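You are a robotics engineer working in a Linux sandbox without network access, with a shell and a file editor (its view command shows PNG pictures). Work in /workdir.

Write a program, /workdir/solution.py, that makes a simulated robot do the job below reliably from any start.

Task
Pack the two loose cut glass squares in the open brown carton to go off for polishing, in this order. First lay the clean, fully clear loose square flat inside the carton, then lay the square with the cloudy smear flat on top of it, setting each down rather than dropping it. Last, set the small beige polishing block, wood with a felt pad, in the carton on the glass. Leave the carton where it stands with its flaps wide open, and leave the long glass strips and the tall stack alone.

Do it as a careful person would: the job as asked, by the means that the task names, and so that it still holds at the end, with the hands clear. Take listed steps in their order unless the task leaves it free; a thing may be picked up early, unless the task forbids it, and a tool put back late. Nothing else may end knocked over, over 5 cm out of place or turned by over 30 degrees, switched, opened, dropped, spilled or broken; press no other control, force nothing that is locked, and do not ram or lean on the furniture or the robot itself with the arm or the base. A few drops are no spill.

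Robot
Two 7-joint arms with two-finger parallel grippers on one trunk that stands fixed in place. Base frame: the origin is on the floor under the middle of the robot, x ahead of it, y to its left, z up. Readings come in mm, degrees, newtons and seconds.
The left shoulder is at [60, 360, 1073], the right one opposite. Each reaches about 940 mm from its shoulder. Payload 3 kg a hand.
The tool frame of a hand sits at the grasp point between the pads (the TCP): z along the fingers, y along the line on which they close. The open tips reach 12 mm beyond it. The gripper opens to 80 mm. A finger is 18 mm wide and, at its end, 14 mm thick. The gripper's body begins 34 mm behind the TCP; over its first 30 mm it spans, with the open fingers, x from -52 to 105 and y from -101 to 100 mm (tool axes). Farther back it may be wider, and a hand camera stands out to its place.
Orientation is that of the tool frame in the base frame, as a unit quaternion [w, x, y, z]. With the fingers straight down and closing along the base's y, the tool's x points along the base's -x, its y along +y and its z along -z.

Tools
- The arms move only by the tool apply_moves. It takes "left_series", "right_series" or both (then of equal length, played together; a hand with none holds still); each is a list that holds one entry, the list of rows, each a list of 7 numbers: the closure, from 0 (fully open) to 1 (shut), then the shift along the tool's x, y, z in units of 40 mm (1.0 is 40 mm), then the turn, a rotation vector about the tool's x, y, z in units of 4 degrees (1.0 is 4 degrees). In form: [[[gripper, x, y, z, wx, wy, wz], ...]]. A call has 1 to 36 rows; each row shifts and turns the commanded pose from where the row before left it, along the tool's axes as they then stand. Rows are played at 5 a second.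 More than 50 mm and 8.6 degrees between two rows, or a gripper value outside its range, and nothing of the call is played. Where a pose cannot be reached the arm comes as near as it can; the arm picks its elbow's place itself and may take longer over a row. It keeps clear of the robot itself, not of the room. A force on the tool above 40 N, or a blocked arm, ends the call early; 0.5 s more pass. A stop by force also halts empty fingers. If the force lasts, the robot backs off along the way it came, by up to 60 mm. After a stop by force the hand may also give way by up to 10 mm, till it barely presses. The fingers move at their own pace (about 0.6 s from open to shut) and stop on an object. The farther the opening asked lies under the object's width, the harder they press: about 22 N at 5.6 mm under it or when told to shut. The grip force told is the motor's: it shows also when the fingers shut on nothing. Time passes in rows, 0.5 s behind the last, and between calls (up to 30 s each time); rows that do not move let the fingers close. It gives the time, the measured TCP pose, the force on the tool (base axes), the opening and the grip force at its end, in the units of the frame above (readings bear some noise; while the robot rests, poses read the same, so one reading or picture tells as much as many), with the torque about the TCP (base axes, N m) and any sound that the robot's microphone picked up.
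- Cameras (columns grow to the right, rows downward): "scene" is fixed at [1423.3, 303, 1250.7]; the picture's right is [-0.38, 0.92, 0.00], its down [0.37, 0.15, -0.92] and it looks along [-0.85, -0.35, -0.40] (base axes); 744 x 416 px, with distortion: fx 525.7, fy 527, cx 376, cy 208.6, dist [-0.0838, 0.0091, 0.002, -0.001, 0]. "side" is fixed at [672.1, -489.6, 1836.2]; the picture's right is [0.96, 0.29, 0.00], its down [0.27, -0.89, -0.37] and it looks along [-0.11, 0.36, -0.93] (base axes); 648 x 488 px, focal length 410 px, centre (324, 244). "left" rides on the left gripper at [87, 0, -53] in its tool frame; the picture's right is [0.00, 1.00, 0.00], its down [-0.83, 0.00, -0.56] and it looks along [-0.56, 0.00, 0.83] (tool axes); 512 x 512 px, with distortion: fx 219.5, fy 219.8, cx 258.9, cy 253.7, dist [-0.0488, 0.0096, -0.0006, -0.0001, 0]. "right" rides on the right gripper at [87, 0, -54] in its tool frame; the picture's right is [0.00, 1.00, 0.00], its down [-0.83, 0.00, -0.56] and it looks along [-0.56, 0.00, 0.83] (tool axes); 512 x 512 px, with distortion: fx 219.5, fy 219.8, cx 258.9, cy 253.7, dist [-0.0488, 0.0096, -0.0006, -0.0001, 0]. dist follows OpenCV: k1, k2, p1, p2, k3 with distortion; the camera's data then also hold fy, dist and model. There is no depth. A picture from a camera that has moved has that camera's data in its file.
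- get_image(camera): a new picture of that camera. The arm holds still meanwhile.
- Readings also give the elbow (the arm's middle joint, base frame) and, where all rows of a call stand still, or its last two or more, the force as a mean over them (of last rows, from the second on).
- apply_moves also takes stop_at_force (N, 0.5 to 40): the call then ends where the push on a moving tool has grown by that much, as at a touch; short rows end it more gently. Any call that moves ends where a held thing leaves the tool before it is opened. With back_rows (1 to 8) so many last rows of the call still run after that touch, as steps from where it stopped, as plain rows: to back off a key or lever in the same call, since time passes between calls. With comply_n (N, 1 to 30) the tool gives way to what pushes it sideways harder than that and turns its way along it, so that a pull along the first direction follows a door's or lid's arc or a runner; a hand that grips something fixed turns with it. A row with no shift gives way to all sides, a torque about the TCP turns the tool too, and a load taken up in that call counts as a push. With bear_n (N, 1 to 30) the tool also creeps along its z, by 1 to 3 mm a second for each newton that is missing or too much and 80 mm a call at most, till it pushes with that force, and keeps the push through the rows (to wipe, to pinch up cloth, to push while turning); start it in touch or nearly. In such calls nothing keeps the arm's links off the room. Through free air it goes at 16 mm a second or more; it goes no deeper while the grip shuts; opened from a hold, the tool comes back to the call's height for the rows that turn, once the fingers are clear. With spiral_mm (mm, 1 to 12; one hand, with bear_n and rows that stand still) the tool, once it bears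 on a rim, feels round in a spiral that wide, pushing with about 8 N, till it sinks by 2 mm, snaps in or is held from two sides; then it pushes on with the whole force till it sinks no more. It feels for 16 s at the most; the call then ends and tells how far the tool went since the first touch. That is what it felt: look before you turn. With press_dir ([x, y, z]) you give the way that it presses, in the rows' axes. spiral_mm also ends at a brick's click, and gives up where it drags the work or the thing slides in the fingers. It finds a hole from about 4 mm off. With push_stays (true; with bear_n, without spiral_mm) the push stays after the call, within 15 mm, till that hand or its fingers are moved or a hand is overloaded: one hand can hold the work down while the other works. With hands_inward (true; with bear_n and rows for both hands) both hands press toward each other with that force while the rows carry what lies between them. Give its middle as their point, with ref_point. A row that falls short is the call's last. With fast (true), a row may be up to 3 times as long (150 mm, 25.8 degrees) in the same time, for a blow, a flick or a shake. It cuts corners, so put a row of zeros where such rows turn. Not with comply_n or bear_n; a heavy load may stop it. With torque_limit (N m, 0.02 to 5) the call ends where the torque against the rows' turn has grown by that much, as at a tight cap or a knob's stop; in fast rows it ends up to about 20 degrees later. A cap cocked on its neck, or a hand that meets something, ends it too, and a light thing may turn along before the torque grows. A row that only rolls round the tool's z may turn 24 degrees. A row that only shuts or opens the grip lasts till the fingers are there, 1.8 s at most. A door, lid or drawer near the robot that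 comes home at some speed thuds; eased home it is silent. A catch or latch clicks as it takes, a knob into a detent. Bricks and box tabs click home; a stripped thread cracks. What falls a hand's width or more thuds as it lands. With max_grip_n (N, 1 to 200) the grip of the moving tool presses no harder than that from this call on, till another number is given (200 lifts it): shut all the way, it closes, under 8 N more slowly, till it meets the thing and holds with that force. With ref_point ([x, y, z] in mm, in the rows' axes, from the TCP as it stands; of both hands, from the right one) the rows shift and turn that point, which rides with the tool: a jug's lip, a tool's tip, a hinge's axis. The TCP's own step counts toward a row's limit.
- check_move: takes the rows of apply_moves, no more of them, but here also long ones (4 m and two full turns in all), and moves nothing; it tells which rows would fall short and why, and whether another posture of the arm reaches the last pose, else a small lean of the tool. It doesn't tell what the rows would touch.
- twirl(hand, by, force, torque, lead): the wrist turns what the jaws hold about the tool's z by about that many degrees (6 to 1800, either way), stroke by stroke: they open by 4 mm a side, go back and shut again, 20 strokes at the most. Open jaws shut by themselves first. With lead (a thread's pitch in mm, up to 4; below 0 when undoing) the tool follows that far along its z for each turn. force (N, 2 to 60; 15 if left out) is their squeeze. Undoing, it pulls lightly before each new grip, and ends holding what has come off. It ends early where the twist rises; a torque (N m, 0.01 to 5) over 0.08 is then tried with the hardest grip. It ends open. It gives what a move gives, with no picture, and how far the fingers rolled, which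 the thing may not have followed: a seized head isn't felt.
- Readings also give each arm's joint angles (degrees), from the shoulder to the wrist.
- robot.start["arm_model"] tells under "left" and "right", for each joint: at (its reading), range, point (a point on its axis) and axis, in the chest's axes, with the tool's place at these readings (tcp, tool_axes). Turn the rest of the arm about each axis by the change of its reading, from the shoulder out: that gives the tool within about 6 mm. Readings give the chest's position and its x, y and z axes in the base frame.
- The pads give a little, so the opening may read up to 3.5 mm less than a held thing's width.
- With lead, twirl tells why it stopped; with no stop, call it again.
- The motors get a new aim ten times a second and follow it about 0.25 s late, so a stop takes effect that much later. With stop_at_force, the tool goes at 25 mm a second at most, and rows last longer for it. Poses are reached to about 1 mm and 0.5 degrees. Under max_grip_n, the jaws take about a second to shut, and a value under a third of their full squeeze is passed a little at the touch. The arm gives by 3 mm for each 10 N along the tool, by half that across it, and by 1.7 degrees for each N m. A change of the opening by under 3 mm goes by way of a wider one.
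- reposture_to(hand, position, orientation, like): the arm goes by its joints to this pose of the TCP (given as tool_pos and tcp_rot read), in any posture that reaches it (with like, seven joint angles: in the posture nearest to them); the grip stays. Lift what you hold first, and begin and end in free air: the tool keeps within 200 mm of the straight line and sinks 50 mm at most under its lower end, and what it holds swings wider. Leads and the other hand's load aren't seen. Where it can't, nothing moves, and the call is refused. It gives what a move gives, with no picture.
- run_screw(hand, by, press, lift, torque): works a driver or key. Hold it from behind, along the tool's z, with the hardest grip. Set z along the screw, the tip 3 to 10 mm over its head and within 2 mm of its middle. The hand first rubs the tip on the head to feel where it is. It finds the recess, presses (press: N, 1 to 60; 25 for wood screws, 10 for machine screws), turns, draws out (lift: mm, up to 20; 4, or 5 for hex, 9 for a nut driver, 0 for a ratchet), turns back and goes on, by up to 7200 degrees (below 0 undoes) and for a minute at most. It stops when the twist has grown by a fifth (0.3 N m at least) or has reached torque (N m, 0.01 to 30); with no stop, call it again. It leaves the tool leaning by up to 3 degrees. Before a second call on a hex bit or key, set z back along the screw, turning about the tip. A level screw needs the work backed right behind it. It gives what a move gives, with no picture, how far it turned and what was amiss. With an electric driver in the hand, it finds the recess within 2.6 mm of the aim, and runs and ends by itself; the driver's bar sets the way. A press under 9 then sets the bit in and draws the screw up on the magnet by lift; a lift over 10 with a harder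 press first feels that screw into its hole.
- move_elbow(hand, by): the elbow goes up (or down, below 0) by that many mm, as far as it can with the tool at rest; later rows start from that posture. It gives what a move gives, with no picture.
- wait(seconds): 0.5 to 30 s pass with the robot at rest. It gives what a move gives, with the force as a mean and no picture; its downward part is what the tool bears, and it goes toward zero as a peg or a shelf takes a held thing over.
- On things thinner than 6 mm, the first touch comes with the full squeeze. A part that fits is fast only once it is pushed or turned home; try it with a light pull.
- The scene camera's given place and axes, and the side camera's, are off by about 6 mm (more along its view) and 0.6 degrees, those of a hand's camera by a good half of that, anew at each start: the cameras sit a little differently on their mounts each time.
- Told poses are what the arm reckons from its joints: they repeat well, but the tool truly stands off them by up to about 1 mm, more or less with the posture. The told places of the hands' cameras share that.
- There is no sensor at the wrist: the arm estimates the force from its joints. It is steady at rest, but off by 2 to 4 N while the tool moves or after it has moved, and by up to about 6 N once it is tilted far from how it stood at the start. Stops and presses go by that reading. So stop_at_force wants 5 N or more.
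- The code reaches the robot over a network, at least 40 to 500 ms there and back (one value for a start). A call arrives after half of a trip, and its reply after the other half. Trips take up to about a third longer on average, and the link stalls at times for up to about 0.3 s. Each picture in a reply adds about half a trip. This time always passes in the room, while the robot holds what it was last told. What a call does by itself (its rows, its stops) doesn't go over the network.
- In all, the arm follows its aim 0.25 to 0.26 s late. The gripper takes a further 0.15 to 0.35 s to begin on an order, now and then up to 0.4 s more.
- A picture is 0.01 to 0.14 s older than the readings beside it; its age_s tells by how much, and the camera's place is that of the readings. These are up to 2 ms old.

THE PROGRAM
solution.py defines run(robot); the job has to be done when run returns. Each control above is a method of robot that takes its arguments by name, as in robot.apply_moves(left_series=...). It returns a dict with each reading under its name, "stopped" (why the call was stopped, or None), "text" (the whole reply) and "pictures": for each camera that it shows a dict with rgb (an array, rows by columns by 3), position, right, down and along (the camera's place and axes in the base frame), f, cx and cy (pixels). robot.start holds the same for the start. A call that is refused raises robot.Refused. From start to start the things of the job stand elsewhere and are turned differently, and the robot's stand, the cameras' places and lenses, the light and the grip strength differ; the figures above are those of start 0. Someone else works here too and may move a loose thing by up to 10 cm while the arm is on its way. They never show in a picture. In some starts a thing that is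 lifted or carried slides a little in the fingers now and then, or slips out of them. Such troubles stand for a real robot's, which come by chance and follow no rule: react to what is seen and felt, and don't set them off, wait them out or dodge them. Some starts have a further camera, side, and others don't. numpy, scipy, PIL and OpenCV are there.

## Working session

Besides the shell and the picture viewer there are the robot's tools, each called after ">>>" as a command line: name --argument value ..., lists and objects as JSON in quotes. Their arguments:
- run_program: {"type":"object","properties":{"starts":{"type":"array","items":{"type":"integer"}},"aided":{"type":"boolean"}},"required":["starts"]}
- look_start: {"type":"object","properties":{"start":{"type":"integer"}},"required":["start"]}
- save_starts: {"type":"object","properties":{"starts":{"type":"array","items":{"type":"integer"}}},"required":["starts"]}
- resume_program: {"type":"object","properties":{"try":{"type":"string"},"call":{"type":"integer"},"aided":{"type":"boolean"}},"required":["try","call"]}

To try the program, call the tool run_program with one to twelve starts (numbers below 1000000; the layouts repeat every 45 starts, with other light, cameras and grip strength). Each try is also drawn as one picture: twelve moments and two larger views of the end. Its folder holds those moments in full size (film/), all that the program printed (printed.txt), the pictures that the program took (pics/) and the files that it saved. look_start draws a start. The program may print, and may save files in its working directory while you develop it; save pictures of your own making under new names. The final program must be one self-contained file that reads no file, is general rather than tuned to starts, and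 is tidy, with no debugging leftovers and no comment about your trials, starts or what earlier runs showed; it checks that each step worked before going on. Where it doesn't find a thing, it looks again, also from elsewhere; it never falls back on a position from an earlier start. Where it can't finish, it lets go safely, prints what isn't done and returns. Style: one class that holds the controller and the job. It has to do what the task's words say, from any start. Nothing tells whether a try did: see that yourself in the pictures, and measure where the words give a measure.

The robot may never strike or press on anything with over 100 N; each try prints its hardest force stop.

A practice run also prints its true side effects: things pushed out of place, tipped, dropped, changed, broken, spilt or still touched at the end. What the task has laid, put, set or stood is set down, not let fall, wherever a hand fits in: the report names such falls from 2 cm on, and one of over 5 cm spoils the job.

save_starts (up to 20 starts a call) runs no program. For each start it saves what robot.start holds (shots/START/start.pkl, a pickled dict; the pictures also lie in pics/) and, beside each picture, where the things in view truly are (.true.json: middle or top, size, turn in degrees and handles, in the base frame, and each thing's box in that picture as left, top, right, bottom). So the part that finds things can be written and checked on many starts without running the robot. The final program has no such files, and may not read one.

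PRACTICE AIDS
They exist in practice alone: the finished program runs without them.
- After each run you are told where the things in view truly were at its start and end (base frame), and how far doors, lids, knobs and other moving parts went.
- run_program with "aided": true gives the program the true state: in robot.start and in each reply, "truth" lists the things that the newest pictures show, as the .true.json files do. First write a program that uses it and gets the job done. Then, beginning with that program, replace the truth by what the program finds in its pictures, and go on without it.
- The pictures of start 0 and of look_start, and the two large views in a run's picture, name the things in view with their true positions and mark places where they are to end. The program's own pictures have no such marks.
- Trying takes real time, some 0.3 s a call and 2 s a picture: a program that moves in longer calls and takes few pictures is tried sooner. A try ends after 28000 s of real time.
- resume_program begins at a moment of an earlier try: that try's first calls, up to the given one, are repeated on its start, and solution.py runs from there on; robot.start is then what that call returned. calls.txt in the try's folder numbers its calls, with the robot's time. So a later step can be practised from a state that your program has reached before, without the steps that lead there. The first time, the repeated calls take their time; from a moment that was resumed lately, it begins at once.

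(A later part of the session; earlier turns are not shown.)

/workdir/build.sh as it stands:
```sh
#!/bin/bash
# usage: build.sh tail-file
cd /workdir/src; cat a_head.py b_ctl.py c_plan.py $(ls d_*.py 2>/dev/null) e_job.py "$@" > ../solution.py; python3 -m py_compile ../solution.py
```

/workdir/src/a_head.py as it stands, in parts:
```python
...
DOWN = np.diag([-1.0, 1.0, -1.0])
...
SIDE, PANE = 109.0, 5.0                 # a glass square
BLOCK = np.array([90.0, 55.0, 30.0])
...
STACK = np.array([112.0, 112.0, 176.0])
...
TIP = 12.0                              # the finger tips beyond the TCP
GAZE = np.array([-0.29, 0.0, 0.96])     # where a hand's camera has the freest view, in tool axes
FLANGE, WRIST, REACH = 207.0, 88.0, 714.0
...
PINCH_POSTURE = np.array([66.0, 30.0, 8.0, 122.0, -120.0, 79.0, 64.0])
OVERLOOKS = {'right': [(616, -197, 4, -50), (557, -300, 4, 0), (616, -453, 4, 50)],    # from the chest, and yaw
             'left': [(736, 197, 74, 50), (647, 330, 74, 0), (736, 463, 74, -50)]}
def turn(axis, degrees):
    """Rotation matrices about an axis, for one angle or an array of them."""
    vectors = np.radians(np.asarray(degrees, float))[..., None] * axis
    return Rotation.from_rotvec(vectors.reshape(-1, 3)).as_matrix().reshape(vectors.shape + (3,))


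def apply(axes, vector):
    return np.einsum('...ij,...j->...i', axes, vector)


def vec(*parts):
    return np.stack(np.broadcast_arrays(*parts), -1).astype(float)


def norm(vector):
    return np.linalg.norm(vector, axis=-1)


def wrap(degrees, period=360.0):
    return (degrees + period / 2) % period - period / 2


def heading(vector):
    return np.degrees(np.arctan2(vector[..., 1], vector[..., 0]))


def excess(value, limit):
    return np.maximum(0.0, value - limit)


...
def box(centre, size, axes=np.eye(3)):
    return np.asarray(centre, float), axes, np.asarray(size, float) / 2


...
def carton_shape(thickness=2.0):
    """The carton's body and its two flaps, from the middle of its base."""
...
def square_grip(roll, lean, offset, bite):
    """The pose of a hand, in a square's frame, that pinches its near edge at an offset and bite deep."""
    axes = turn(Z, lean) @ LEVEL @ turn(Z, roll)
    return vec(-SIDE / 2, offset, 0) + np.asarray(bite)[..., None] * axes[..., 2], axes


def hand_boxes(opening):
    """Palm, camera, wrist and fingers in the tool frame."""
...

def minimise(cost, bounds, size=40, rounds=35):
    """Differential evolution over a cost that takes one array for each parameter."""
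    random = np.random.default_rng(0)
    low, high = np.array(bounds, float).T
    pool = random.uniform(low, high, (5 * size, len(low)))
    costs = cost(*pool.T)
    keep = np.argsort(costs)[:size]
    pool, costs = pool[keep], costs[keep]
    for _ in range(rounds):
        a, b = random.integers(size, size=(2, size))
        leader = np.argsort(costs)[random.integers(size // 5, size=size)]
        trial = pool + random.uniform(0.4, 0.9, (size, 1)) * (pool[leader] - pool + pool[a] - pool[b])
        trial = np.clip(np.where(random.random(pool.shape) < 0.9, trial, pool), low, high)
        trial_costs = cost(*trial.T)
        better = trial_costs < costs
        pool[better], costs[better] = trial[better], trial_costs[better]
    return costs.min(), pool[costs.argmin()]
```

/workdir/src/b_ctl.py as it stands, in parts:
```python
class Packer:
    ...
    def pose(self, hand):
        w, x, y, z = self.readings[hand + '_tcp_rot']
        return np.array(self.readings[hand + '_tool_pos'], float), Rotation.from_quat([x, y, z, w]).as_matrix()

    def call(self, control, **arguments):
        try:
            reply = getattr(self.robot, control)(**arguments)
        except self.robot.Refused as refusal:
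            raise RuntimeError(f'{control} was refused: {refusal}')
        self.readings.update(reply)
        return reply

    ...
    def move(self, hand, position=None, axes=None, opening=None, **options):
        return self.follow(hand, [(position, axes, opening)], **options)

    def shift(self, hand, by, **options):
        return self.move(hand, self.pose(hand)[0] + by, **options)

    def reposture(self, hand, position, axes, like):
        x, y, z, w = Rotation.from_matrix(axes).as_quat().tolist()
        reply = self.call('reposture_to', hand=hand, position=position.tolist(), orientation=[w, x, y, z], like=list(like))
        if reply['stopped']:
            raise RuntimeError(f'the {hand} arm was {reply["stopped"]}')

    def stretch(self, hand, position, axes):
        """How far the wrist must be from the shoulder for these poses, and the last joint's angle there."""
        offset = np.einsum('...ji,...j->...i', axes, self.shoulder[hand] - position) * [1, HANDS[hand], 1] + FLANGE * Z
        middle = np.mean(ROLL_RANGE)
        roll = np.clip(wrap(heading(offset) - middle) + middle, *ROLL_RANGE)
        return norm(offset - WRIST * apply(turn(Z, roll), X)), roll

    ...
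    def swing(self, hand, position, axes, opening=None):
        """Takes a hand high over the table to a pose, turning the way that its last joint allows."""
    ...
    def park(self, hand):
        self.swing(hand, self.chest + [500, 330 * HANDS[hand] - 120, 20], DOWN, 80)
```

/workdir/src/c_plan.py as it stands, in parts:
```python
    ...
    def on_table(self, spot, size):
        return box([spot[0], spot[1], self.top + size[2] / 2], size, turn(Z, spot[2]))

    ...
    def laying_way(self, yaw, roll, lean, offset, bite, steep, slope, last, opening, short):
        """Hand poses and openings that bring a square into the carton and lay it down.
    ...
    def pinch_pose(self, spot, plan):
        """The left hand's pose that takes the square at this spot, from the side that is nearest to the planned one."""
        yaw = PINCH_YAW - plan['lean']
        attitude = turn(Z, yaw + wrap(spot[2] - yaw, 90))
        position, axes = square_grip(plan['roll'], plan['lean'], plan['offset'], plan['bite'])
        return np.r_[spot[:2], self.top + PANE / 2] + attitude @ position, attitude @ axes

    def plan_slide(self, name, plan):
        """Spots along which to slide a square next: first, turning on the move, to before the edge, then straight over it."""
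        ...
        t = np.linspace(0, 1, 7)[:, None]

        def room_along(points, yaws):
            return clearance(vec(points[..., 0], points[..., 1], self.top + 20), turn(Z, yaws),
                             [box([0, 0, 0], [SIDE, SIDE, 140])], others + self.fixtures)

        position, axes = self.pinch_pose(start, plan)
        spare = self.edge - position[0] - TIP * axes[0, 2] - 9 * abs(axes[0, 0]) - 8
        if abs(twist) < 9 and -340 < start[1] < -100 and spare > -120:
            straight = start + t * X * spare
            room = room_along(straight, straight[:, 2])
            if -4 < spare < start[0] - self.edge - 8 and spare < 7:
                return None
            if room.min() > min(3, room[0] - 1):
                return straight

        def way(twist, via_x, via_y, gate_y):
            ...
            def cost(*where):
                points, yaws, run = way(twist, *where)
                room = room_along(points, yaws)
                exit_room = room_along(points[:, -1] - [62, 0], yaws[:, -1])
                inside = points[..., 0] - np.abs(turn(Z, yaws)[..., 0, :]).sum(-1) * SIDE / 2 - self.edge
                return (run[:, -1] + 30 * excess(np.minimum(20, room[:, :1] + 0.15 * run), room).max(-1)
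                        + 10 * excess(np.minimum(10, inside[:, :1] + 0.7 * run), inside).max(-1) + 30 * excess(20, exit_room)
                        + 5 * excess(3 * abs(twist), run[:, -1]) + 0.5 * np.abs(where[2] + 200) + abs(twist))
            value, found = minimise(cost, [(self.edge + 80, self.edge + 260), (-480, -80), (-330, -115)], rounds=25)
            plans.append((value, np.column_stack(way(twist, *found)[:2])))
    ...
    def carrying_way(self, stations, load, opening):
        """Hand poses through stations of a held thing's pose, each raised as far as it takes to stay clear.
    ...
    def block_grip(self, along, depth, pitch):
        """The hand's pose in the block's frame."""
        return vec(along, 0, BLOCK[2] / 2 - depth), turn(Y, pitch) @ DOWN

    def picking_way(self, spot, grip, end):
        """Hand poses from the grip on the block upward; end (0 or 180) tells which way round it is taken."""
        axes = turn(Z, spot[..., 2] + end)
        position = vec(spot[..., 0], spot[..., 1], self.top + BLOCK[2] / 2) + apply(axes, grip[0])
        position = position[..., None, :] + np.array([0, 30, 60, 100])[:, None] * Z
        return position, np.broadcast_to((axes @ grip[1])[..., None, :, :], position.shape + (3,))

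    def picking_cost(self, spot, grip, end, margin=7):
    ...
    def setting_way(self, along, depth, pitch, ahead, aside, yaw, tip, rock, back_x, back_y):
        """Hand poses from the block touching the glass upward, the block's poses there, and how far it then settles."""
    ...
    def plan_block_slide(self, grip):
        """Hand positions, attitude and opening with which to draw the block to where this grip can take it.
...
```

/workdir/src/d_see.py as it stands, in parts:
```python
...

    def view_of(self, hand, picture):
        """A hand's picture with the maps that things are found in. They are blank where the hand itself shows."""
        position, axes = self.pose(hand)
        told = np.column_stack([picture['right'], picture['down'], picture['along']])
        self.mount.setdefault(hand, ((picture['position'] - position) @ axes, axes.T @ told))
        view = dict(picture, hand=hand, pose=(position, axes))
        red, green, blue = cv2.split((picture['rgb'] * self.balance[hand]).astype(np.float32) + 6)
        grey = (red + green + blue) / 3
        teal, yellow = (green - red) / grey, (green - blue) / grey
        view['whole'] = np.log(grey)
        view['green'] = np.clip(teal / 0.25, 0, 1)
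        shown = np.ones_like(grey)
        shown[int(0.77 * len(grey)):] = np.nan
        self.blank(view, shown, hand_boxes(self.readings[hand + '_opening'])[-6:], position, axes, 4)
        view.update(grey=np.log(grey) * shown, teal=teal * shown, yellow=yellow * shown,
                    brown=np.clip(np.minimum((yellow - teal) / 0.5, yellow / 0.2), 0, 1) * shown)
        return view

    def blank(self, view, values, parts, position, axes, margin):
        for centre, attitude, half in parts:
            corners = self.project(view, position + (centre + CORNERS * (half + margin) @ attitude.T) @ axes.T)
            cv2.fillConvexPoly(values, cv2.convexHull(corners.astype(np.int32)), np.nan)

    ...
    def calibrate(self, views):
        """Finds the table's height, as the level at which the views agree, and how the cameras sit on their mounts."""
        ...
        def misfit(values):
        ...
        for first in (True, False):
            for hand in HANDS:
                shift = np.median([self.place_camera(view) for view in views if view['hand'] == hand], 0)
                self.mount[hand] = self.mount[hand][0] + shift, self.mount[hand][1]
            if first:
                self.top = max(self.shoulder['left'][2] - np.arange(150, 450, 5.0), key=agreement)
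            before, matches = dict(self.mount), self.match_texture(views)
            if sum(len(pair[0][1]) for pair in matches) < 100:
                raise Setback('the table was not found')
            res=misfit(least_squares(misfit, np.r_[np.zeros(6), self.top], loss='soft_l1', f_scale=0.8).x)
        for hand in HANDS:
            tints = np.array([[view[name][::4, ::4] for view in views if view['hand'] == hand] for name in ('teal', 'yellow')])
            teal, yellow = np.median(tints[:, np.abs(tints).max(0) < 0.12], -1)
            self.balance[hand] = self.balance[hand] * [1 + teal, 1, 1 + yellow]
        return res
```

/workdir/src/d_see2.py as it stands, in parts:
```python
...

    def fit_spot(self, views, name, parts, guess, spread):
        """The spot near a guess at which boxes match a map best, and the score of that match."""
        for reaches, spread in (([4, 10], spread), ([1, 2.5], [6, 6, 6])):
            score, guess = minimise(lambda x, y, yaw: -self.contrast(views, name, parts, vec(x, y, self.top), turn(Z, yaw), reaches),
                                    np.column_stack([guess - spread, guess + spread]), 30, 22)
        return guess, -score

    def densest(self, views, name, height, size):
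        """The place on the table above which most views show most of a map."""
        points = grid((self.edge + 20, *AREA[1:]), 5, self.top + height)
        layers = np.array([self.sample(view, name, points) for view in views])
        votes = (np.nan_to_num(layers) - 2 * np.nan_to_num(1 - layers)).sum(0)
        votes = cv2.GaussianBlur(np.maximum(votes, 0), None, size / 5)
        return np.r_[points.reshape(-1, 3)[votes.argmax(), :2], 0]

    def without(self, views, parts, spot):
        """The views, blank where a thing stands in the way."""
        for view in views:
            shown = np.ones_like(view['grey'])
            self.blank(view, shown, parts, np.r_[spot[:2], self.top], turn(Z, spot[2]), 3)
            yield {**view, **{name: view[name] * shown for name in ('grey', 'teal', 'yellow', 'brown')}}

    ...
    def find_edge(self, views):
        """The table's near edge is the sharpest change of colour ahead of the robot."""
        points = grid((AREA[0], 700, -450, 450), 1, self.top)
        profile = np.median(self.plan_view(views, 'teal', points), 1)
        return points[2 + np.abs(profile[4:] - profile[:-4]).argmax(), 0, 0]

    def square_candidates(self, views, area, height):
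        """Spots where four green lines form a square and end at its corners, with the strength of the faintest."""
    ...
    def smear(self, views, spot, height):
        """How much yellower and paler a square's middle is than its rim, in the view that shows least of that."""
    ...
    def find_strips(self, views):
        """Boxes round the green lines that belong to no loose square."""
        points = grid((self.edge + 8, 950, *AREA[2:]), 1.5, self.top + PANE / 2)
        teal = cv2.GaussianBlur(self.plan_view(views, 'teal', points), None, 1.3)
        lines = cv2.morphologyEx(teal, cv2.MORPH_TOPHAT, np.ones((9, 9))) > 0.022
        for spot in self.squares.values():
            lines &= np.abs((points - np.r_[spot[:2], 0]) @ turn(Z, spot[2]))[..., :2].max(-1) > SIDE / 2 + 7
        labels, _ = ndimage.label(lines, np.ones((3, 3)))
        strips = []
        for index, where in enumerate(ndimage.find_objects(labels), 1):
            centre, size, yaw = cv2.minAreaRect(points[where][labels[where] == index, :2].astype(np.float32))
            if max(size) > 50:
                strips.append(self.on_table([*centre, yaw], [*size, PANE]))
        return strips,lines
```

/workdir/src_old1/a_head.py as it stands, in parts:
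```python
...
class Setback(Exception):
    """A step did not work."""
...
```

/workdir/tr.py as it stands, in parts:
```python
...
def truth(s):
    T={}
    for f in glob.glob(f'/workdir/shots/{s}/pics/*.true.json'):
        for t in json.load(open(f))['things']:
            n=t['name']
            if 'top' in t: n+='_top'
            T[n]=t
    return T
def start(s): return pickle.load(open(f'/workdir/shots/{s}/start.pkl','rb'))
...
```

```bash
cd /workdir; python3 - <<'EOF'
def sub(f,a,b):
    s=open(f).read(); assert a in s,(f,a); open(f,'w').write(s.replace(a,b))
sub('src/c_plan.py',"+ 0.5 * np.abs(where[2] + 200) + abs(twist))","+ 0.5 * np.abs(where[2] + 200) + abs(twist)\n                        + excess(-270, where[2]))")
sub('src/c_plan.py',"if abs(twist) < 9 and -340 < start[1] < -100 and spare > -120:","if abs(twist) < 9 and -340 < start[1] < -105 and spare > -120:")
f='src/d_see.py'
s=open(f).read()
a=s.index('    def view_of'); b=s.index('    def blank')
s=s[:a]+'''    def look(self, hand):
        picture = self.call('get_image', camera=hand)['pictures'][hand]
        position, axes = self.pose(hand)
        told = np.column_stack([picture['right'], picture['down'], picture['along']])
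        self.mount.setdefault(hand, ((picture['position'] - position) @ axes, axes.T @ told))
        return self.with_maps(dict(picture, hand=hand, pose=(position, axes), opening=self.readings[hand + '_opening']))

    def with_maps(self, view):
        """Adds the maps that things are found in. Most are blank where the hand itself shows."""
        red, green, blue = cv2.split((view['rgb'] * self.balance[view['hand']]).astype(np.float32) + 6)
        grey = (red + green + blue) / 3
        teal, yellow = (green - red) / grey, (green - blue) / grey
        shown = np.ones_like(grey)
        shown[int(0.77 * len(grey)):] = np.nan
        self.blank(view, shown, hand_boxes(view['opening'])[-6:], *view['pose'], 4)
        return dict(view, whole=np.log(grey), green=np.clip(teal / 0.25, 0, 1),
                    grey=np.log(grey) * shown, teal=teal * shown, yellow=yellow * shown,
                    brown=np.clip(np.minimum((yellow - teal) / 0.5, yellow / 0.2), 0, 1) * shown)

'''+s[b:]
s=s.replace("raise Setback(","raise RuntimeError(").replace("            res=misfit(least","            misfit(least").replace("        return res\n","")
open(f,'w').write(s)
f='src/d_see2.py'
s=open(f).read()
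s=s.replace("        return strips,lines","        return strips\n")
s=s.replace("np.column_stack([guess - spread, guess + spread]), 30, 22)","np.column_stack([guess - spread, guess + spread]), 30, 22)")
open(f,'w').write(s)
EOF
cat > src/d_see3.py <<'EOF'

    # ------------------------------------------------------------------ finding things

    def overlook(self, hand, nearer=0):
        """Three views of one side of the table."""
        views = []
        for x, y, z, yaw in OVERLOOKS[hand]:
            self.swing(hand, self.chest + [x - nearer, y, z], turn(Z, yaw + nearer / 3) @ DOWN, 80)
            views.append(self.look(hand))
        return views

    def look_at(self, hand, spot, yaw, distance=None):
        """A view of a spot from above, the hand leaning outward as far as its reach demands."""
        target = np.r_[spot[:2], self.top]
        distance = distance or (290 if hand == 'left' else 200)
        hinge = np.cross(target - self.shoulder[hand], Z)
        axes = turn(hinge / norm(hinge), np.arange(0, 44, 3.0)) @ turn(Z, yaw) @ DOWN
        position = target - apply(axes, self.mount[hand][0] + distance * GAZE)
        index = np.argmin(excess(self.stretch(hand, position, axes)[0], REACH - 15))
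        self.swing(hand, position[index], axes[index], 80)
        return self.look(hand)

    def survey(self):
        """Finds the table and what stands on it."""
        views = self.overlook('right') + self.overlook('left')
        self.calibrate(views)
        views = [self.with_maps(view) for view in views]
        self.edge = self.find_edge(views)
        self.find_carton(views[3:])
        self.stack, score = self.fit_spot(views[3:], 'green', [box(STACK * Z / 2, STACK)], self.densest(views[3:], 'green', 60, 30), 60, 45)
        self.fixtures = [self.on_table(self.stack, STACK + 8)] if score > 0.03 else []
        self.find_block(views[3:])
        self.find_squares(views, {'clear', 'smeared'})
        self.fixtures += self.find_strips(self.unhidden(views))

    def unhidden(self, views):
        """The views without the carton and the stack."""
        return list(self.without(self.without(views, carton_shape(), self.carton), [box(STACK * Z / 2, STACK + 12)], self.stack))

    def find_carton(self, views):
        for nearer in (70, None):
            spot, score = self.fit_spot(views, 'brown', carton_shape(), self.densest(views, 'brown', 70, 45), 60, 90)
            if score > 0.07:
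                break
            if nearer is None:
                raise RuntimeError('the carton was not found')
            views = self.overlook('left', nearer)
        self.carton = spot if self.carton is None else np.r_[spot[:2], self.carton[2] + wrap(spot[2] - self.carton[2], 180)]

    def find_block(self, views):
        for nearer in (0, 70, None):
            views = self.unhidden(views)
            spot, score = self.fit_spot(views, 'brown', WOOD, self.densest(views, 'brown', 22, 15), 40, 90)
            if score > 0.08:
                self.block = spot
                return
            if nearer is None:
                raise RuntimeError('the block was not found')
            views = self.overlook('left', nearer)

    def squares_in(self, view, near):
        """The loose squares that a close view shows round a spot, by name."""
        found = {}
        area = np.repeat(near[:2], 2) + [-190, 190, -190, 190]
        for score, spot in self.square_candidates([view], area, self.top)[:2]:
            spot, sides = self.fit_square([view], spot, self.top)
            tints = self.smear([view], spot, self.top)
            if score > 0.015 and sides[1] > 0.02 and len(tints):
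                found.setdefault('smeared' if tints[0, 1] > 0.018 and tints[0, 0] > 0.1 else 'clear', spot)
        return found

    def find_squares(self, views, names):
        """Takes a close look at the likely places till the named squares are found."""
        missing = set(names)
        for nearer in (70, None):
            for _, spot in self.square_candidates(self.unhidden(views), (self.edge - 60, 950, -700, 700), self.top)[:4]:
                hand = 'left' if spot[1] > 60 else 'right'
                found = self.squares_in(self.unhidden([self.look_at(hand, spot, 0)])[0], spot)
                self.squares.update({name: found[name] for name in missing & set(found)})
                missing -= set(found)
                if not missing:
                    return
            if nearer is None:
                raise RuntimeError(f'the {" and the ".join(sorted(missing))} square was not found')
            views = self.overlook('right', nearer) + self.overlook('left', nearer)

    def find_square(self, name):
        """Looks at a square where it last was, and all over the table if it is gone."""
        spot = self.squares.pop(name, None)
        for yaw in () if spot is None else (0, 35):
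            found = self.squares_in(self.look_at('right', spot, yaw), spot)
            self.squares.update({other: found[other] for other in found if other not in self.packed})
            if name in found:
                return
        self.find_squares(self.overlook('right') + self.overlook('left'), {name})

    def follow_carton(self, view):
        """Corrects the carton's spot from a close view. Tells whether the carton is still there."""
        spot, score = self.fit_spot([view], 'brown', carton_shape(), self.carton, 15, 8)
        if score > 0.1:
            self.carton = spot
        return score > 0.1

    def look_into_carton(self, aside=0):
        for _ in range(2):
            view = self.look_at('left', self.carton, self.carton[2] + self.end + aside)
            if self.follow_carton(view):
                return view
            self.find_carton(self.overlook('left'))
        raise RuntimeError('the carton was not found')
EOF
cat > src/e_job.py <<'EOF'

    # ------------------------------------------------------------------ the job

    def slide(self, hand, points, axes, opening, force, is_there):
        """Presses the finger tips on a thing's top at the first pose and draws it along the others."""
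        self.swing(hand, points[0] + 60 * Z, axes[0], opening)
        self.move(hand, points[0] + 8 * Z, step=18)
        try:
            if self.shift(hand, -13 * Z, step=1.5, stop_at_force=6) and is_there(self.look(hand)):
                press = dict(bear_n=force, press_dir=(-Z @ axes[0]).tolist())
                self.move(hand, rest=3, **press)
                drop = (self.pose(hand)[0] - points[0]) * Z
                self.follow(hand, [(point + drop, attitude, None) for point, attitude in zip(points[1:], axes[1:])],
                            step=5, spin=2, rest=1, **press)
        finally:
            self.shift(hand, 50 * Z, step=15)

    def slide_square(self, name, way):
        def is_there(view):
            spot, sides = self.fit_square([view], way[0], self.top, (9, 9, 6))
            return sides[2] > 0.02 and norm((spot - way[0])[:2]) < 6

        attitudes = turn(Z, way[:, 2] - way[-1, 2])
        points = vec(way[:, 0], way[:, 1], self.top + PANE + TIP) + apply(attitudes, 10 * X)
        self.slide('right', points, attitudes @ DOWN, 62, 12, is_there)
        self.squares[name] = way[-1]

    def bring_to_edge(self, name, plan):
        for _ in range(7):
            self.find_square(name)
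            way = self.plan_slide(name, plan)
            if way is None:
                return self.park('right')
            self.slide_square(name, way)
        raise RuntimeError(f'the {name} square could not be slid to the edge')

    def check_hold(self, thing, width):
        if abs(self.readings['left_opening'] - width + 0.5) > 3:
            raise RuntimeError(f'the {thing} is not between the fingers')

    def carry_way(self, plan):
        """Hand poses that take the pinched square from the table's edge to above the carton."""
        position, axes = self.pose('left')
        offset, attitude = square_grip(plan['roll'], plan['lean'], plan['offset'], plan['bite'])
        load = box(-offset @ attitude, [SIDE + 20, SIDE + 10, PANE], attitude.T)
        goal, goal_axes, _ = self.laying_way(**plan)
        yaw = self.stretch('left', goal[0], goal_axes[0])[1] + 90 + plan['roll'] + heading(goal[0] - self.shoulder['left'])
        yaw += wrap(plan['yaw'] - yaw)
        pitch = plan['steep'] - 12
        end = np.r_[goal[0] + goal_axes[0] @ load[0], yaw, pitch]
        lifted = np.r_[position + axes @ load[0] + 20 * Z, heading(axes @ attitude[0]), 0]
        tipped = lifted + [25, 0, 25, 0, 22]
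        middle = np.r_[tipped[0] + 30, -60, self.top + 75, (2 * lifted[3] + yaw) / 3 if plan['roll'] else lifted[3], pitch]
        positions, attitudes = self.carrying_way([lifted, tipped, middle, end], load, PANE)
        return [(position + 20 * Z, axes, None)] + [(*pose, None) for pose in zip(positions, attitudes)]

    def pinch_square(self, name, plan):
        position, axes = self.pinch_pose(self.squares[name], plan)
        before = position - 50 * axes[:, 2]
        self.reposture('left', before + 190 * Z, axes, PINCH_POSTURE - [0, 0, 0, 0, 0, 0, plan['roll']])
        self.move('left', before, axes, 30, step=30)
        if not self.move('left', position, step=10, stop_at_force=8):
            self.move('left', opening=0, rest=3)
        self.check_hold(f'{name} square', PANE)

    def stand_square(self, plan):
        """Lowers the held square into the carton till its foot is on the floor, and returns the plan as it then is."""
        view = self.look('left')
        if not self.follow_carton(view):
            raise RuntimeError('the carton is not where it was')
        cost, plan = self.plan_laying([self.carton[2] + self.end], [plan['roll']], self.measure_grip(view, plan))
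        if cost > 75:
            raise RuntimeError('the square lies too badly in the fingers')
        position, axes, _ = self.laying_way(**plan)
        self.move('left', position[0], axes[0], step=15)
        if self.move('left', position[1], axes[1], step=5, spin=2, stop_at_force=6):
            self.move('left', position[0], axes[0], step=10)
            raise RuntimeError('the square met the rim')
        plan.update(zip(('lean', 'offset', 'bite'), self.measure_grip(self.look('left'), plan)))
        position, axes, _ = self.laying_way(**plan)
        ahead = turn(Z, plan['yaw']) @ X
        if not self.move('left', position[2] - 6 * ahead + 6 * Z, axes[2], step=5, spin=2, stop_at_force=6):
            self.follow('left', [(position[2] + 1.5 * ahead + rise * Z, None, None) for rise in (3, -1)], step=1.5, stop_at_force=6)
        return plan

    def lower_square(self, plan):
        """Lets the standing square's upper edge down on one finger."""
        position, axes, gap = self.laying_way(**plan)
        position += turn(Z, plan['yaw']) @ X
        try:
            self.move('left', opening=gap[3], rest=2)
            self.follow('left', zip(position[4:], axes[4:], gap[4:]), step=3, spin=2)
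            self.shift('left', -10 * axes[-1][:, 2], step=1.5)
        finally:
            out = self.pose('left')[0] - 30 * axes[-1][:, 2]
            self.follow('left', [(out, None, None), (out - 50 * axes[-1][:, 2] + 70 * Z, None, None)], step=15)

    def pack_square(self, name):
        self.look_into_carton()
        yaws = [self.carton[2] + self.end] if self.packed else [self.carton[2], self.carton[2] + 180]
        _, plan = self.plan_laying(yaws, (0, 180))
        self.end = plan['yaw'] - self.carton[2]
        self.park('left')
        self.bring_to_edge(name, plan)
        self.pinch_square(name, plan)
        way = self.carry_way(plan)
        del self.squares[name]
        self.follow('left', way[:1], step=10)
        self.follow('left', way[1:5], rest=1)
        self.measure_grip(self.look('left'), plan)
        self.follow('left', way[5:], rest=1)
        self.check_hold(f'{name} square', PANE)
        self.lower_square(self.stand_square(plan))
        self.packed.append(name)
        self.look_into_carton()
        self.look_into_carton(40)

    def pack_block(self):
        def is_there(view):
            spot, score = self.fit_spot(self.unhidden([view]), 'brown', WOOD, self.block, 12, 10)
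            return score > 0.05 and norm((spot - self.block)[:2]) < 6

        free_cost, free = self.plan_setting()
        for _ in range(5):
            self.find_block([self.look_at('left', self.block, heading(self.block[:2] - self.shoulder['left'][:2]))])
            cost, plan = self.plan_setting(self.block)
            if cost > free_cost + 5:
                points, axes, opening = self.plan_block_slide(self.block_grip(*free[:3]))
                self.slide('left', points, [axes] * len(points), opening, 8, is_there)
                self.block = self.block + (points[-1] - points[0])
                continue
            grip = self.block_grip(*plan[:3])
            end = min((0, 180), key=lambda end: self.picking_cost(self.block[None], grip, end)[0])
            position, axes = self.picking_way(self.block, grip, end)
            self.swing('left', position[-1], axes[-1], 80)
            self.move('left', position[1], step=25, rest=1)
            if is_there(self.look('left')):
                break
        else:
            raise RuntimeError('the block could not be reached')
        self.move('left', position[0], step=8, stop_at_force=8)
        self.look('left')
        self.move('left', opening=0, rest=3)
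        self.check_hold('block', BLOCK[1])
        self.move('left', position[-1], step=20, rest=1)
        self.look('left')
        position, axes, *_ = self.setting_way(*plan)
        self.swing('left', position[-1] + 20 * Z, axes[-1])
        self.look('left')
        self.check_hold('block', BLOCK[1])
        if not self.follow('left', [(position[-1], None, None), (position[1], axes[1], None), (position[0] + 5 * Z, axes[0], None)], step=5, stop_at_force=6):
            self.move('left', position[0] - 2 * Z, axes[0], step=1.2, stop_at_force=6)
        self.move('left', opening=BLOCK[1] + 9, rest=3)
        self.follow('left', [(position[1], None, None), (position[-1], None, None)], step=10)
        self.look_into_carton()
        self.look_into_carton(40)

    def run(self):
        try:
            self.survey()
            for name in ('clear', 'smeared'):
                self.pack_square(name)
            self.pack_block()
            self.park('left')
        except RuntimeError as error:
            print('not done:', error)
EOF
python3 - <<'EOF'
def sub(f,a,b):
    s=open(f).read(); assert a in s,(f,a); open(f,'w').write(s.replace(a,b))
sub('/workdir/src/d_see2.py','''    def fit_spot(self, views, name, parts, guess, spread):
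        """The spot near a guess at which boxes match a map best, and the score of that match."""
        for reaches, spread in (([4, 10], spread), ([1, 2.5], [6, 6, 6])):''','''    def fit_spot(self, views, name, parts, guess, shift, twist):
        """The spot near a guess at which boxes match a map best, and the score of that match."""
        for reaches, spread in (([4, 10], [shift, shift, twist]), ([1, 2.5], [6, 6, 6])):''')
sub('/workdir/src/a_head.py','''def minimise(''','''WOOD = [box([0, 0, 17.5], [89, 54, 21])]


def minimise(''')
EOF
cat > src/z_aided.py <<'EOF'

import sys, pickle, time, traceback
if __name__!='solution':
    LOG=open('log.txt','w',buffering=1); _print=print
    def print(*a):
        _print(*a,file=LOG)
        if str(a[0]).startswith('not done'): _print(*a)
np.set_printoptions(precision=1, suppress=True, linewidth=220)
NAMES={'block':'felt polishing block','clear':'single glass square','smeared':'smeared glass square','carton':'small carton_top'}
def caller(skip=('follow','move','shift','swing','look','call','look_at')):
    return [f.name for f in traceback.extract_stack()[:-1] if f.name not in skip and not f.name.startswith('<')][-1]
class Dev(Packer):
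    def __init__(s,robot):
        s.truth={}; s.note(robot.start); super().__init__(robot); s.cur='clear'; s.n=0; s.calls=0
    def note(s,r):
        for x in r.get('truth',[]): s.truth[x['name']+('_top' if 'top' in x else '')]=x
    def call(s,control,**a):
        r=super().call(control,**a); s.note(r); s.calls+=1
        if r.get('stopped') and ('stop_at_force' not in a or 'left the' in r['stopped']): print('   STOP',caller(),r['stopped'][:90])
        for l in r['text'].split('\n'):
            if 'sound' in l or 'heard' in l: print('   ',caller(),l)
        return r
    def follow(s,hand,way,**k):
        way=list(way); g=[w[0] for w in way if w[0] is not None]
        try: touched=super().follow(hand,way,**k)
        finally:
            c=caller()
            if g and not s.readings['stopped'] and 'bear_n' not in k and norm(g[-1]-s.pose(hand)[0])>3: print('   SHORT',c,hand,g[-1],s.pose(hand)[0],s.readings[hand+'_joint angles'])
        if hand=='left' and c in ('pack_square','stand_square','lower_square','pack_block','carry_square','pick_block','set_block','put_back'): s.mark(c[:5]+(' T' if touched else ''))
        if c=='slide' and touched: print('   touch z %.1f'%s.pose(hand)[0][2])
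        return touched
    def spot(s,n):
        t=s.truth.get(NAMES[n]); return np.full(3,np.nan) if t is None else np.array([*t.get('centre',t.get('top'))[:2],t['yaw']])
    def err(s,n,spot):
        d=spot-s.spot(n); d[2]=wrap(d[2],90); return d
    def look(s,hand):
        v=super().look(hand); s.n+=1
        d={k:x for k,x in v.items() if k not in('whole','green','grey','teal','yellow','brown','rgb')}
        d['png']=cv2.imencode('.png',v['rgb'])[1]
        d['state']={k:getattr(s,k) for k in ('mount','balance','top','edge','carton','block','stack','squares','fixtures','packed','end','cur')}; d['truth']=s.truth; d['plan']=getattr(s,'plan',None); d['call']=s.calls
        pickle.dump(d,open('%02d_%s.pkl'%(s.n,caller()),'wb')); return v
    def survey(s):
        super().survey()
        print('survey top %.1f edge %.0f'%(s.top,s.edge),'carton',s.err('carton',s.carton),'block',s.err('block',s.block),[s.err(n,p) for n,p in s.squares.items()],len(s.fixtures))
    def plan_laying(s,yaws,rolls,grip=None):
        c,p=super().plan_laying(yaws,rolls,grip); s.plan=dict(p); print('plan %.1f'%c,np.array(list(p.values()))); return c,p
    def plan_setting(s,spot=None,grip=None):
        c,p=super().plan_setting(spot,grip); print('setting %.1f'%c,spot,p); return c,p
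    def find_square(s,n):
        p=s.squares.get(n); super().find_square(n); print('square',n,s.squares[n],'err',s.err(n,s.squares[n]),'expected',p,'#',s.n)
    def fit_spot(s,views,name,parts,guess,*a):
        spot,score=super().fit_spot(views,name,parts,guess,*a)
        if name=='brown': n='carton' if len(parts)==3 else 'block'; print('   fit',n,caller(('fit_spot',)),'%.2f'%score,s.err(n,spot),'#',s.n)
        return spot,score
    def fit_square(s,*a):
        spot,sides=super().fit_square(*a)
        if caller(('fit_square',))=='is_there': print('   there',(sides*100),s.err(s.cur,spot),'#',s.n)
        return spot,sides
    def pack_square(s,n): s.cur=n; return super().pack_square(n)
    def pack_block(s): s.cur='block'; return super().pack_block()
    def true_grip(s,plan):
        g=s.truth[NAMES[s.cur]]; p,R=s.pose('left'); c=(np.array(g['centre'])-p)@R
        def yaw(l):
            A=R@square_grip(plan['roll'],l,0,0)[1].T
            return min(abs(wrap(heading(A[:,0])-g['yaw'],90)),abs(wrap(heading(A[:,1])-g['yaw'],90)))
        lean=min(plan['lean']+np.arange(-20,20,0.1),key=lambda l:yaw(l)+0.01*abs(l-plan['lean']))
        H=square_grip(plan['roll'],lean,0,0)[1]; q=-H@c
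        bite=(q[0]+SIDE/2)/H[0,2]
        return np.array([lean,q[1]-bite*H[1,2],bite])
    def measure_grip(s,view,plan):
        t=s.true_grip(plan) if s.truth else np.zeros(3)
        if not hasattr(Packer,'measure_grip'): print('grip true',t,'#',s.n); return t
        g=super().measure_grip(view,plan); print('grip',np.array(g),'err',g-t,'#',s.n); return g
    def mark(s,tag):
        if not s.truth: return print(tag,'t %.0f'%s.readings['t'],'op',s.readings['left_opening'])
        g=s.truth[NAMES[s.cur]]; p,R=s.pose('left')
        print(tag.ljust(7),'t %.0f'%s.readings['t'],'inhand',(np.array(g['centre'])-p)@R,'yaw',g['yaw'],'tilt',g['tilt'],g['foot_top_z'],'carton',-s.err('carton',s.carton),'op',s.readings['left_opening'],'st %.0f'%s.stretch('left',p,R)[0])
def run(robot):
    d=Dev(robot); d.run(); print('end t',d.readings['t'],'calls',d.calls)
EOF
./build.sh z_aided.py
```

```text
(no output)
```

>>> run_program --starts '[45,47,71,77]' --aided true

```text
start 45: the program ran to its end; ended at 66 s after 37 calls; force stops 1, the hardest at 40 N; side effects: none; picture: runs/017_start45/film.png
truly, at the start (base frame, mm): single glass square middle [614.0, -262.0, 802.0], turned -36.0 degrees; small carton top [863.0, 113.0, 804.0], turned 36.0 degrees; smeared glass square middle [564.0, -499.0, 802.0], turned -70.0 degrees; felt polishing block middle [734.0, 287.0, 815.0], turned 80.0 degrees; carton back flap middle [806.0, 191.0, 886.0], turned to 150.0 degrees (shut 0.0, open 150.0); first square of the single glass strip middle [552.0, -47.0, 802.0], turned -91.0 degrees; second square of the single glass strip middle [661.0, -49.0, 802.0], turned -91.0 degrees; small carton middle [863.0, 113.0, 835.0], turned 36.0 degrees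; third square of the single glass strip middle [770.0, -51.0, 802.0], turned -91.0 degrees; first square of the left glass strip middle [806.0, -388.0, 802.0], turned -90.0 degrees; carton front flap middle [920.0, 35.0, 886.0], turned to 150.0 degrees (shut 0.0, open 150.0)
truly, at the end (base frame, mm): single glass square middle [591.0, -215.0, 802.0], turned -21.0 degrees; small carton top [863.0, 113.0, 804.0], turned 36.0 degrees; smeared glass square middle [564.0, -499.0, 802.0], turned -70.0 degrees; felt polishing block middle [734.0, 287.0, 815.0], turned 80.0 degrees; first square of the single glass strip middle [552.0, -47.0, 802.0], turned -91.0 degrees; second square of the single glass strip middle [661.0, -49.0, 802.0], turned -91.0 degrees; third square of the single glass strip middle [770.0, -51.0, 802.0], turned -91.0 degrees; first square of the left glass strip middle [806.0, -388.0, 802.0], turned -90.0 degrees; fourth square of the single glass strip middle [879.0, -52.0, 802.0], turned -91.0 degrees; first square of the middle glass strip middle [806.0, -498.0, 802.0], turned -90.0 degrees; second square of the left glass strip middle [915.0, -388.0, 802.0], turned -90.0 degrees; carton back flap middle [806.0, 191.0, 886.0], turned to 150.0 degrees (shut 0.0, open 150.0); carton front flap middle [920.0, 35.0, 886.0], turned to 150.0 degrees (shut 0.0, open 150.0); small carton middle [863.0, 113.0, 835.0], turned 36.0 degrees; fifth square of the single glass strip middle [988.0, -54.0, 802.0], turned -91.0 degrees; second square of the middle glass strip middle [915.0, -497.0, 802.0], turned -90.0 degrees
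truly, parts that move: carton back flap turns from 0 (shut) to 150 (open) degrees: 150 at the start, 150 to 150 on the way, 150 at the end; carton front flap turns from 0 (shut) to 150 (open) degrees: 150 at the start, 150 to 150 on the way, 150 at the end
not done: the right arm was stopped in row 5 (right hand): the force on the tool passed its limit at 40 N (the readings are from after the stop); the commanded pose is now the measured one

start 47: the program ran to its end; ended at 294 s after 138 calls; force stops 0; side effects: none; picture: runs/017_start47/film.png
truly, at the start (base frame, mm): single glass square middle [790.0, -115.0, 802.0], turned -122.0 degrees; small carton top [657.0, 230.0, 804.0], turned 133.0 degrees; smeared glass square middle [670.0, -339.0, 802.0], turned -14.0 degrees; felt polishing block middle [859.0, 367.0, 815.0], turned -79.0 degrees; carton front flap middle [728.0, 295.0, 886.0], turned to 150.0 degrees (shut 0.0, open 150.0); carton back flap middle [586.0, 165.0, 886.0], turned to 150.0 degrees (shut 0.0, open 150.0); small carton middle [657.0, 230.0, 835.0], turned 133.0 degrees; first square of the single glass strip middle [553.0, 53.0, 802.0], turned -91.0 degrees; second square of the single glass strip middle [661.0, 51.0, 802.0], turned -91.0 degrees; first square of the left glass strip middle [806.0, -288.0, 802.0], turned -90.0 degrees; third square of the single glass strip middle [770.0, 49.0, 802.0], turned -91.0 degrees
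truly, at the end (base frame, mm): single glass square middle [668.0, 218.0, 806.0], turned -137.0 degrees; small carton top [658.0, 229.0, 804.0], turned 133.0 degrees; smeared glass square middle [667.0, 216.0, 811.0], turned -47.0 degrees; felt polishing block middle [673.0, 234.0, 829.0], turned -137.0 degrees; carton back flap middle [587.0, 164.0, 886.0], turned to 150.0 degrees (shut 0.0, open 150.0); small carton middle [658.0, 229.0, 835.0], turned 133.0 degrees; carton front flap middle [728.0, 295.0, 886.0], turned to 150.0 degrees (shut 0.0, open 150.0); first square of the single glass strip middle [553.0, 53.0, 802.0], turned -91.0 degrees; second square of the single glass strip middle [661.0, 51.0, 802.0], turned -91.0 degrees; first square of the middle glass strip middle [806.0, -398.0, 802.0], turned -90.0 degrees; first square of the right glass strip middle [807.0, -508.0, 802.0], turned -90.0 degrees; third square of the single glass strip middle [770.0, 49.0, 802.0], turned -91.0 degrees
truly, parts that move: carton front flap turns from 0 (shut) to 150 (open) degrees: 150 at the start, 150 to 150 on the way, 150 at the end; carton back flap turns from 0 (shut) to 150 (open) degrees: 150 at the start, 150 to 150 on the way, 150 at the end

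start 71: the program ran to its end; ended at 138 s after 61 calls; force stops 0; side effects: none; picture: runs/017_start71/film.png
truly, at the start (base frame, mm): single glass square middle [787.0, -167.0, 802.0], turned 117.0 degrees; small carton top [946.0, 251.0, 804.0], turned -109.0 degrees; smeared glass square middle [587.0, -360.0, 802.0], turned 92.0 degrees; felt polishing block middle [788.0, 291.0, 815.0], turned 128.0 degrees; first square of the left glass strip middle [806.0, -338.0, 802.0], turned -90.0 degrees; carton front flap middle [855.0, 283.0, 886.0], turned to 150.0 degrees (shut 0.0, open 150.0); first square of the single glass strip middle [552.0, 3.0, 802.0], turned -91.0 degrees; second square of the single glass strip middle [661.0, 1.0, 802.0], turned -91.0 degrees; first square of the middle glass strip middle [806.0, -448.0, 802.0], turned -90.0 degrees; third square of the single glass strip middle [770.0, -1.0, 802.0], turned -91.0 degrees; second square of the left glass strip middle [915.0, -338.0, 802.0], turned -90.0 degrees; first square of the right glass strip middle [807.0, -558.0, 802.0], turned -90.0 degrees
truly, at the end (base frame, mm): single glass square middle [950.0, 266.0, 806.0], turned 161.0 degrees; small carton top [946.0, 252.0, 804.0], turned -109.0 degrees; smeared glass square middle [587.0, -360.0, 802.0], turned 92.0 degrees; felt polishing block middle [788.0, 291.0, 815.0], turned 128.0 degrees; carton front flap middle [855.0, 284.0, 886.0], turned to 150.0 degrees (shut 0.0, open 150.0); second square of the single glass strip middle [661.0, 1.0, 802.0], turned -91.0 degrees; first square of the single glass strip middle [552.0, 3.0, 802.0], turned -91.0 degrees; third square of the single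 glass strip middle [770.0, -1.0, 802.0], turned -91.0 degrees; small carton middle [946.0, 252.0, 835.0], turned -109.0 degrees; fourth square of the single glass strip middle [879.0, -2.0, 802.0], turned -91.0 degrees; carton back flap middle [1037.0, 221.0, 886.0], turned to 150.0 degrees (shut 0.0, open 150.0); first square of the middle glass strip middle [806.0, -448.0, 802.0], turned -90.0 degrees; first square of the right glass strip middle [807.0, -558.0, 802.0], turned -90.0 degrees; first square of the left glass strip middle [806.0, -338.0, 802.0], turned -90.0 degrees
truly, parts that move: carton front flap turns from 0 (shut) to 150 (open) degrees: 150 at the start, 150 to 150 on the way, 150 at the end; carton back flap turns from 0 (shut) to 150 (open) degrees: 150 at the start, 150 to 150 on the way, 150 at the end
not done: the left hand fell short of [ 872.  262. 1013.]

start 77: the program ran to its end; ended at 37 s after 24 calls; force stops 0; side effects: none; picture: runs/017_start77/film.png
truly, at the start (base frame, mm): single glass square middle [669.0, -166.0, 802.0], turned 136.0 degrees; small carton top [724.0, 372.0, 804.0], turned 86.0 degrees; smeared glass square middle [582.0, -383.0, 802.0], turned 76.0 degrees; felt polishing block middle [875.0, 388.0, 815.0], turned -127.0 degrees; first square of the single glass strip middle [502.0, 3.0, 802.0], turned -91.0 degrees; second square of the single glass strip middle [611.0, 1.0, 802.0], turned -91.0 degrees; carton back flap middle [628.0, 378.0, 886.0], turned to 150.0 degrees (shut 0.0, open 150.0); third square of the single glass strip middle [720.0, -1.0, 802.0], turned -91.0 degrees; first square of the left glass strip middle [756.0, -338.0, 802.0], turned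 -90.0 degrees; fourth square of the single glass strip middle [829.0, -2.0, 802.0], turned -91.0 degrees; first square of the middle glass strip middle [756.0, -448.0, 802.0], turned -90.0 degrees; small carton middle [724.0, 372.0, 835.0], turned 86.0 degrees; second square of the left glass strip middle [865.0, -338.0, 802.0], turned -90.0 degrees
truly, at the end (base frame, mm): single glass square middle [669.0, -166.0, 802.0], turned 136.0 degrees; small carton top [724.0, 372.0, 804.0], turned 86.0 degrees; smeared glass square middle [582.0, -383.0, 802.0], turned 76.0 degrees; felt polishing block middle [875.0, 388.0, 815.0], turned -127.0 degrees; carton back flap middle [628.0, 378.0, 886.0], turned to 150.0 degrees (shut 0.0, open 150.0); first square of the middle glass strip middle [756.0, -448.0, 802.0], turned -90.0 degrees; carton front flap middle [820.0, 366.0, 886.0], turned to 150.0 degrees (shut 0.0, open 150.0); first square of the right glass strip middle [757.0, -558.0, 802.0], turned -90.0 degrees; first square of the left glass strip middle [756.0, -338.0, 802.0], turned -90.0 degrees; top square of the stack middle [875.0, 665.0, 973.0], turned -89.0 degrees; small carton middle [724.0, 372.0, 835.0], turned 86.0 degrees; stacked glass square middle [877.0, 665.0, 968.0], turned -90.0 degrees; stacked glass square middle [874.0, 667.0, 963.0], turned -90.0 degrees; stacked glass square middle [874.0, 666.0, 958.0], turned -90.0 degrees; stacked glass square middle [874.0, 664.0, 953.0], turned -89.0 degrees; stacked glass square middle [874.0, 665.0, 948.0], turned -89.0 degrees
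truly, parts that move: carton back flap turns from 0 (shut) to 150 (open) degrees: 150 at the start, 150 to 150 on the way, 150 at the end; carton front flap turns from 0 (shut) to 150 (open) degrees: 150 at the start, 150 to 150 on the way, 150 at the end
not done: the block was not found
```

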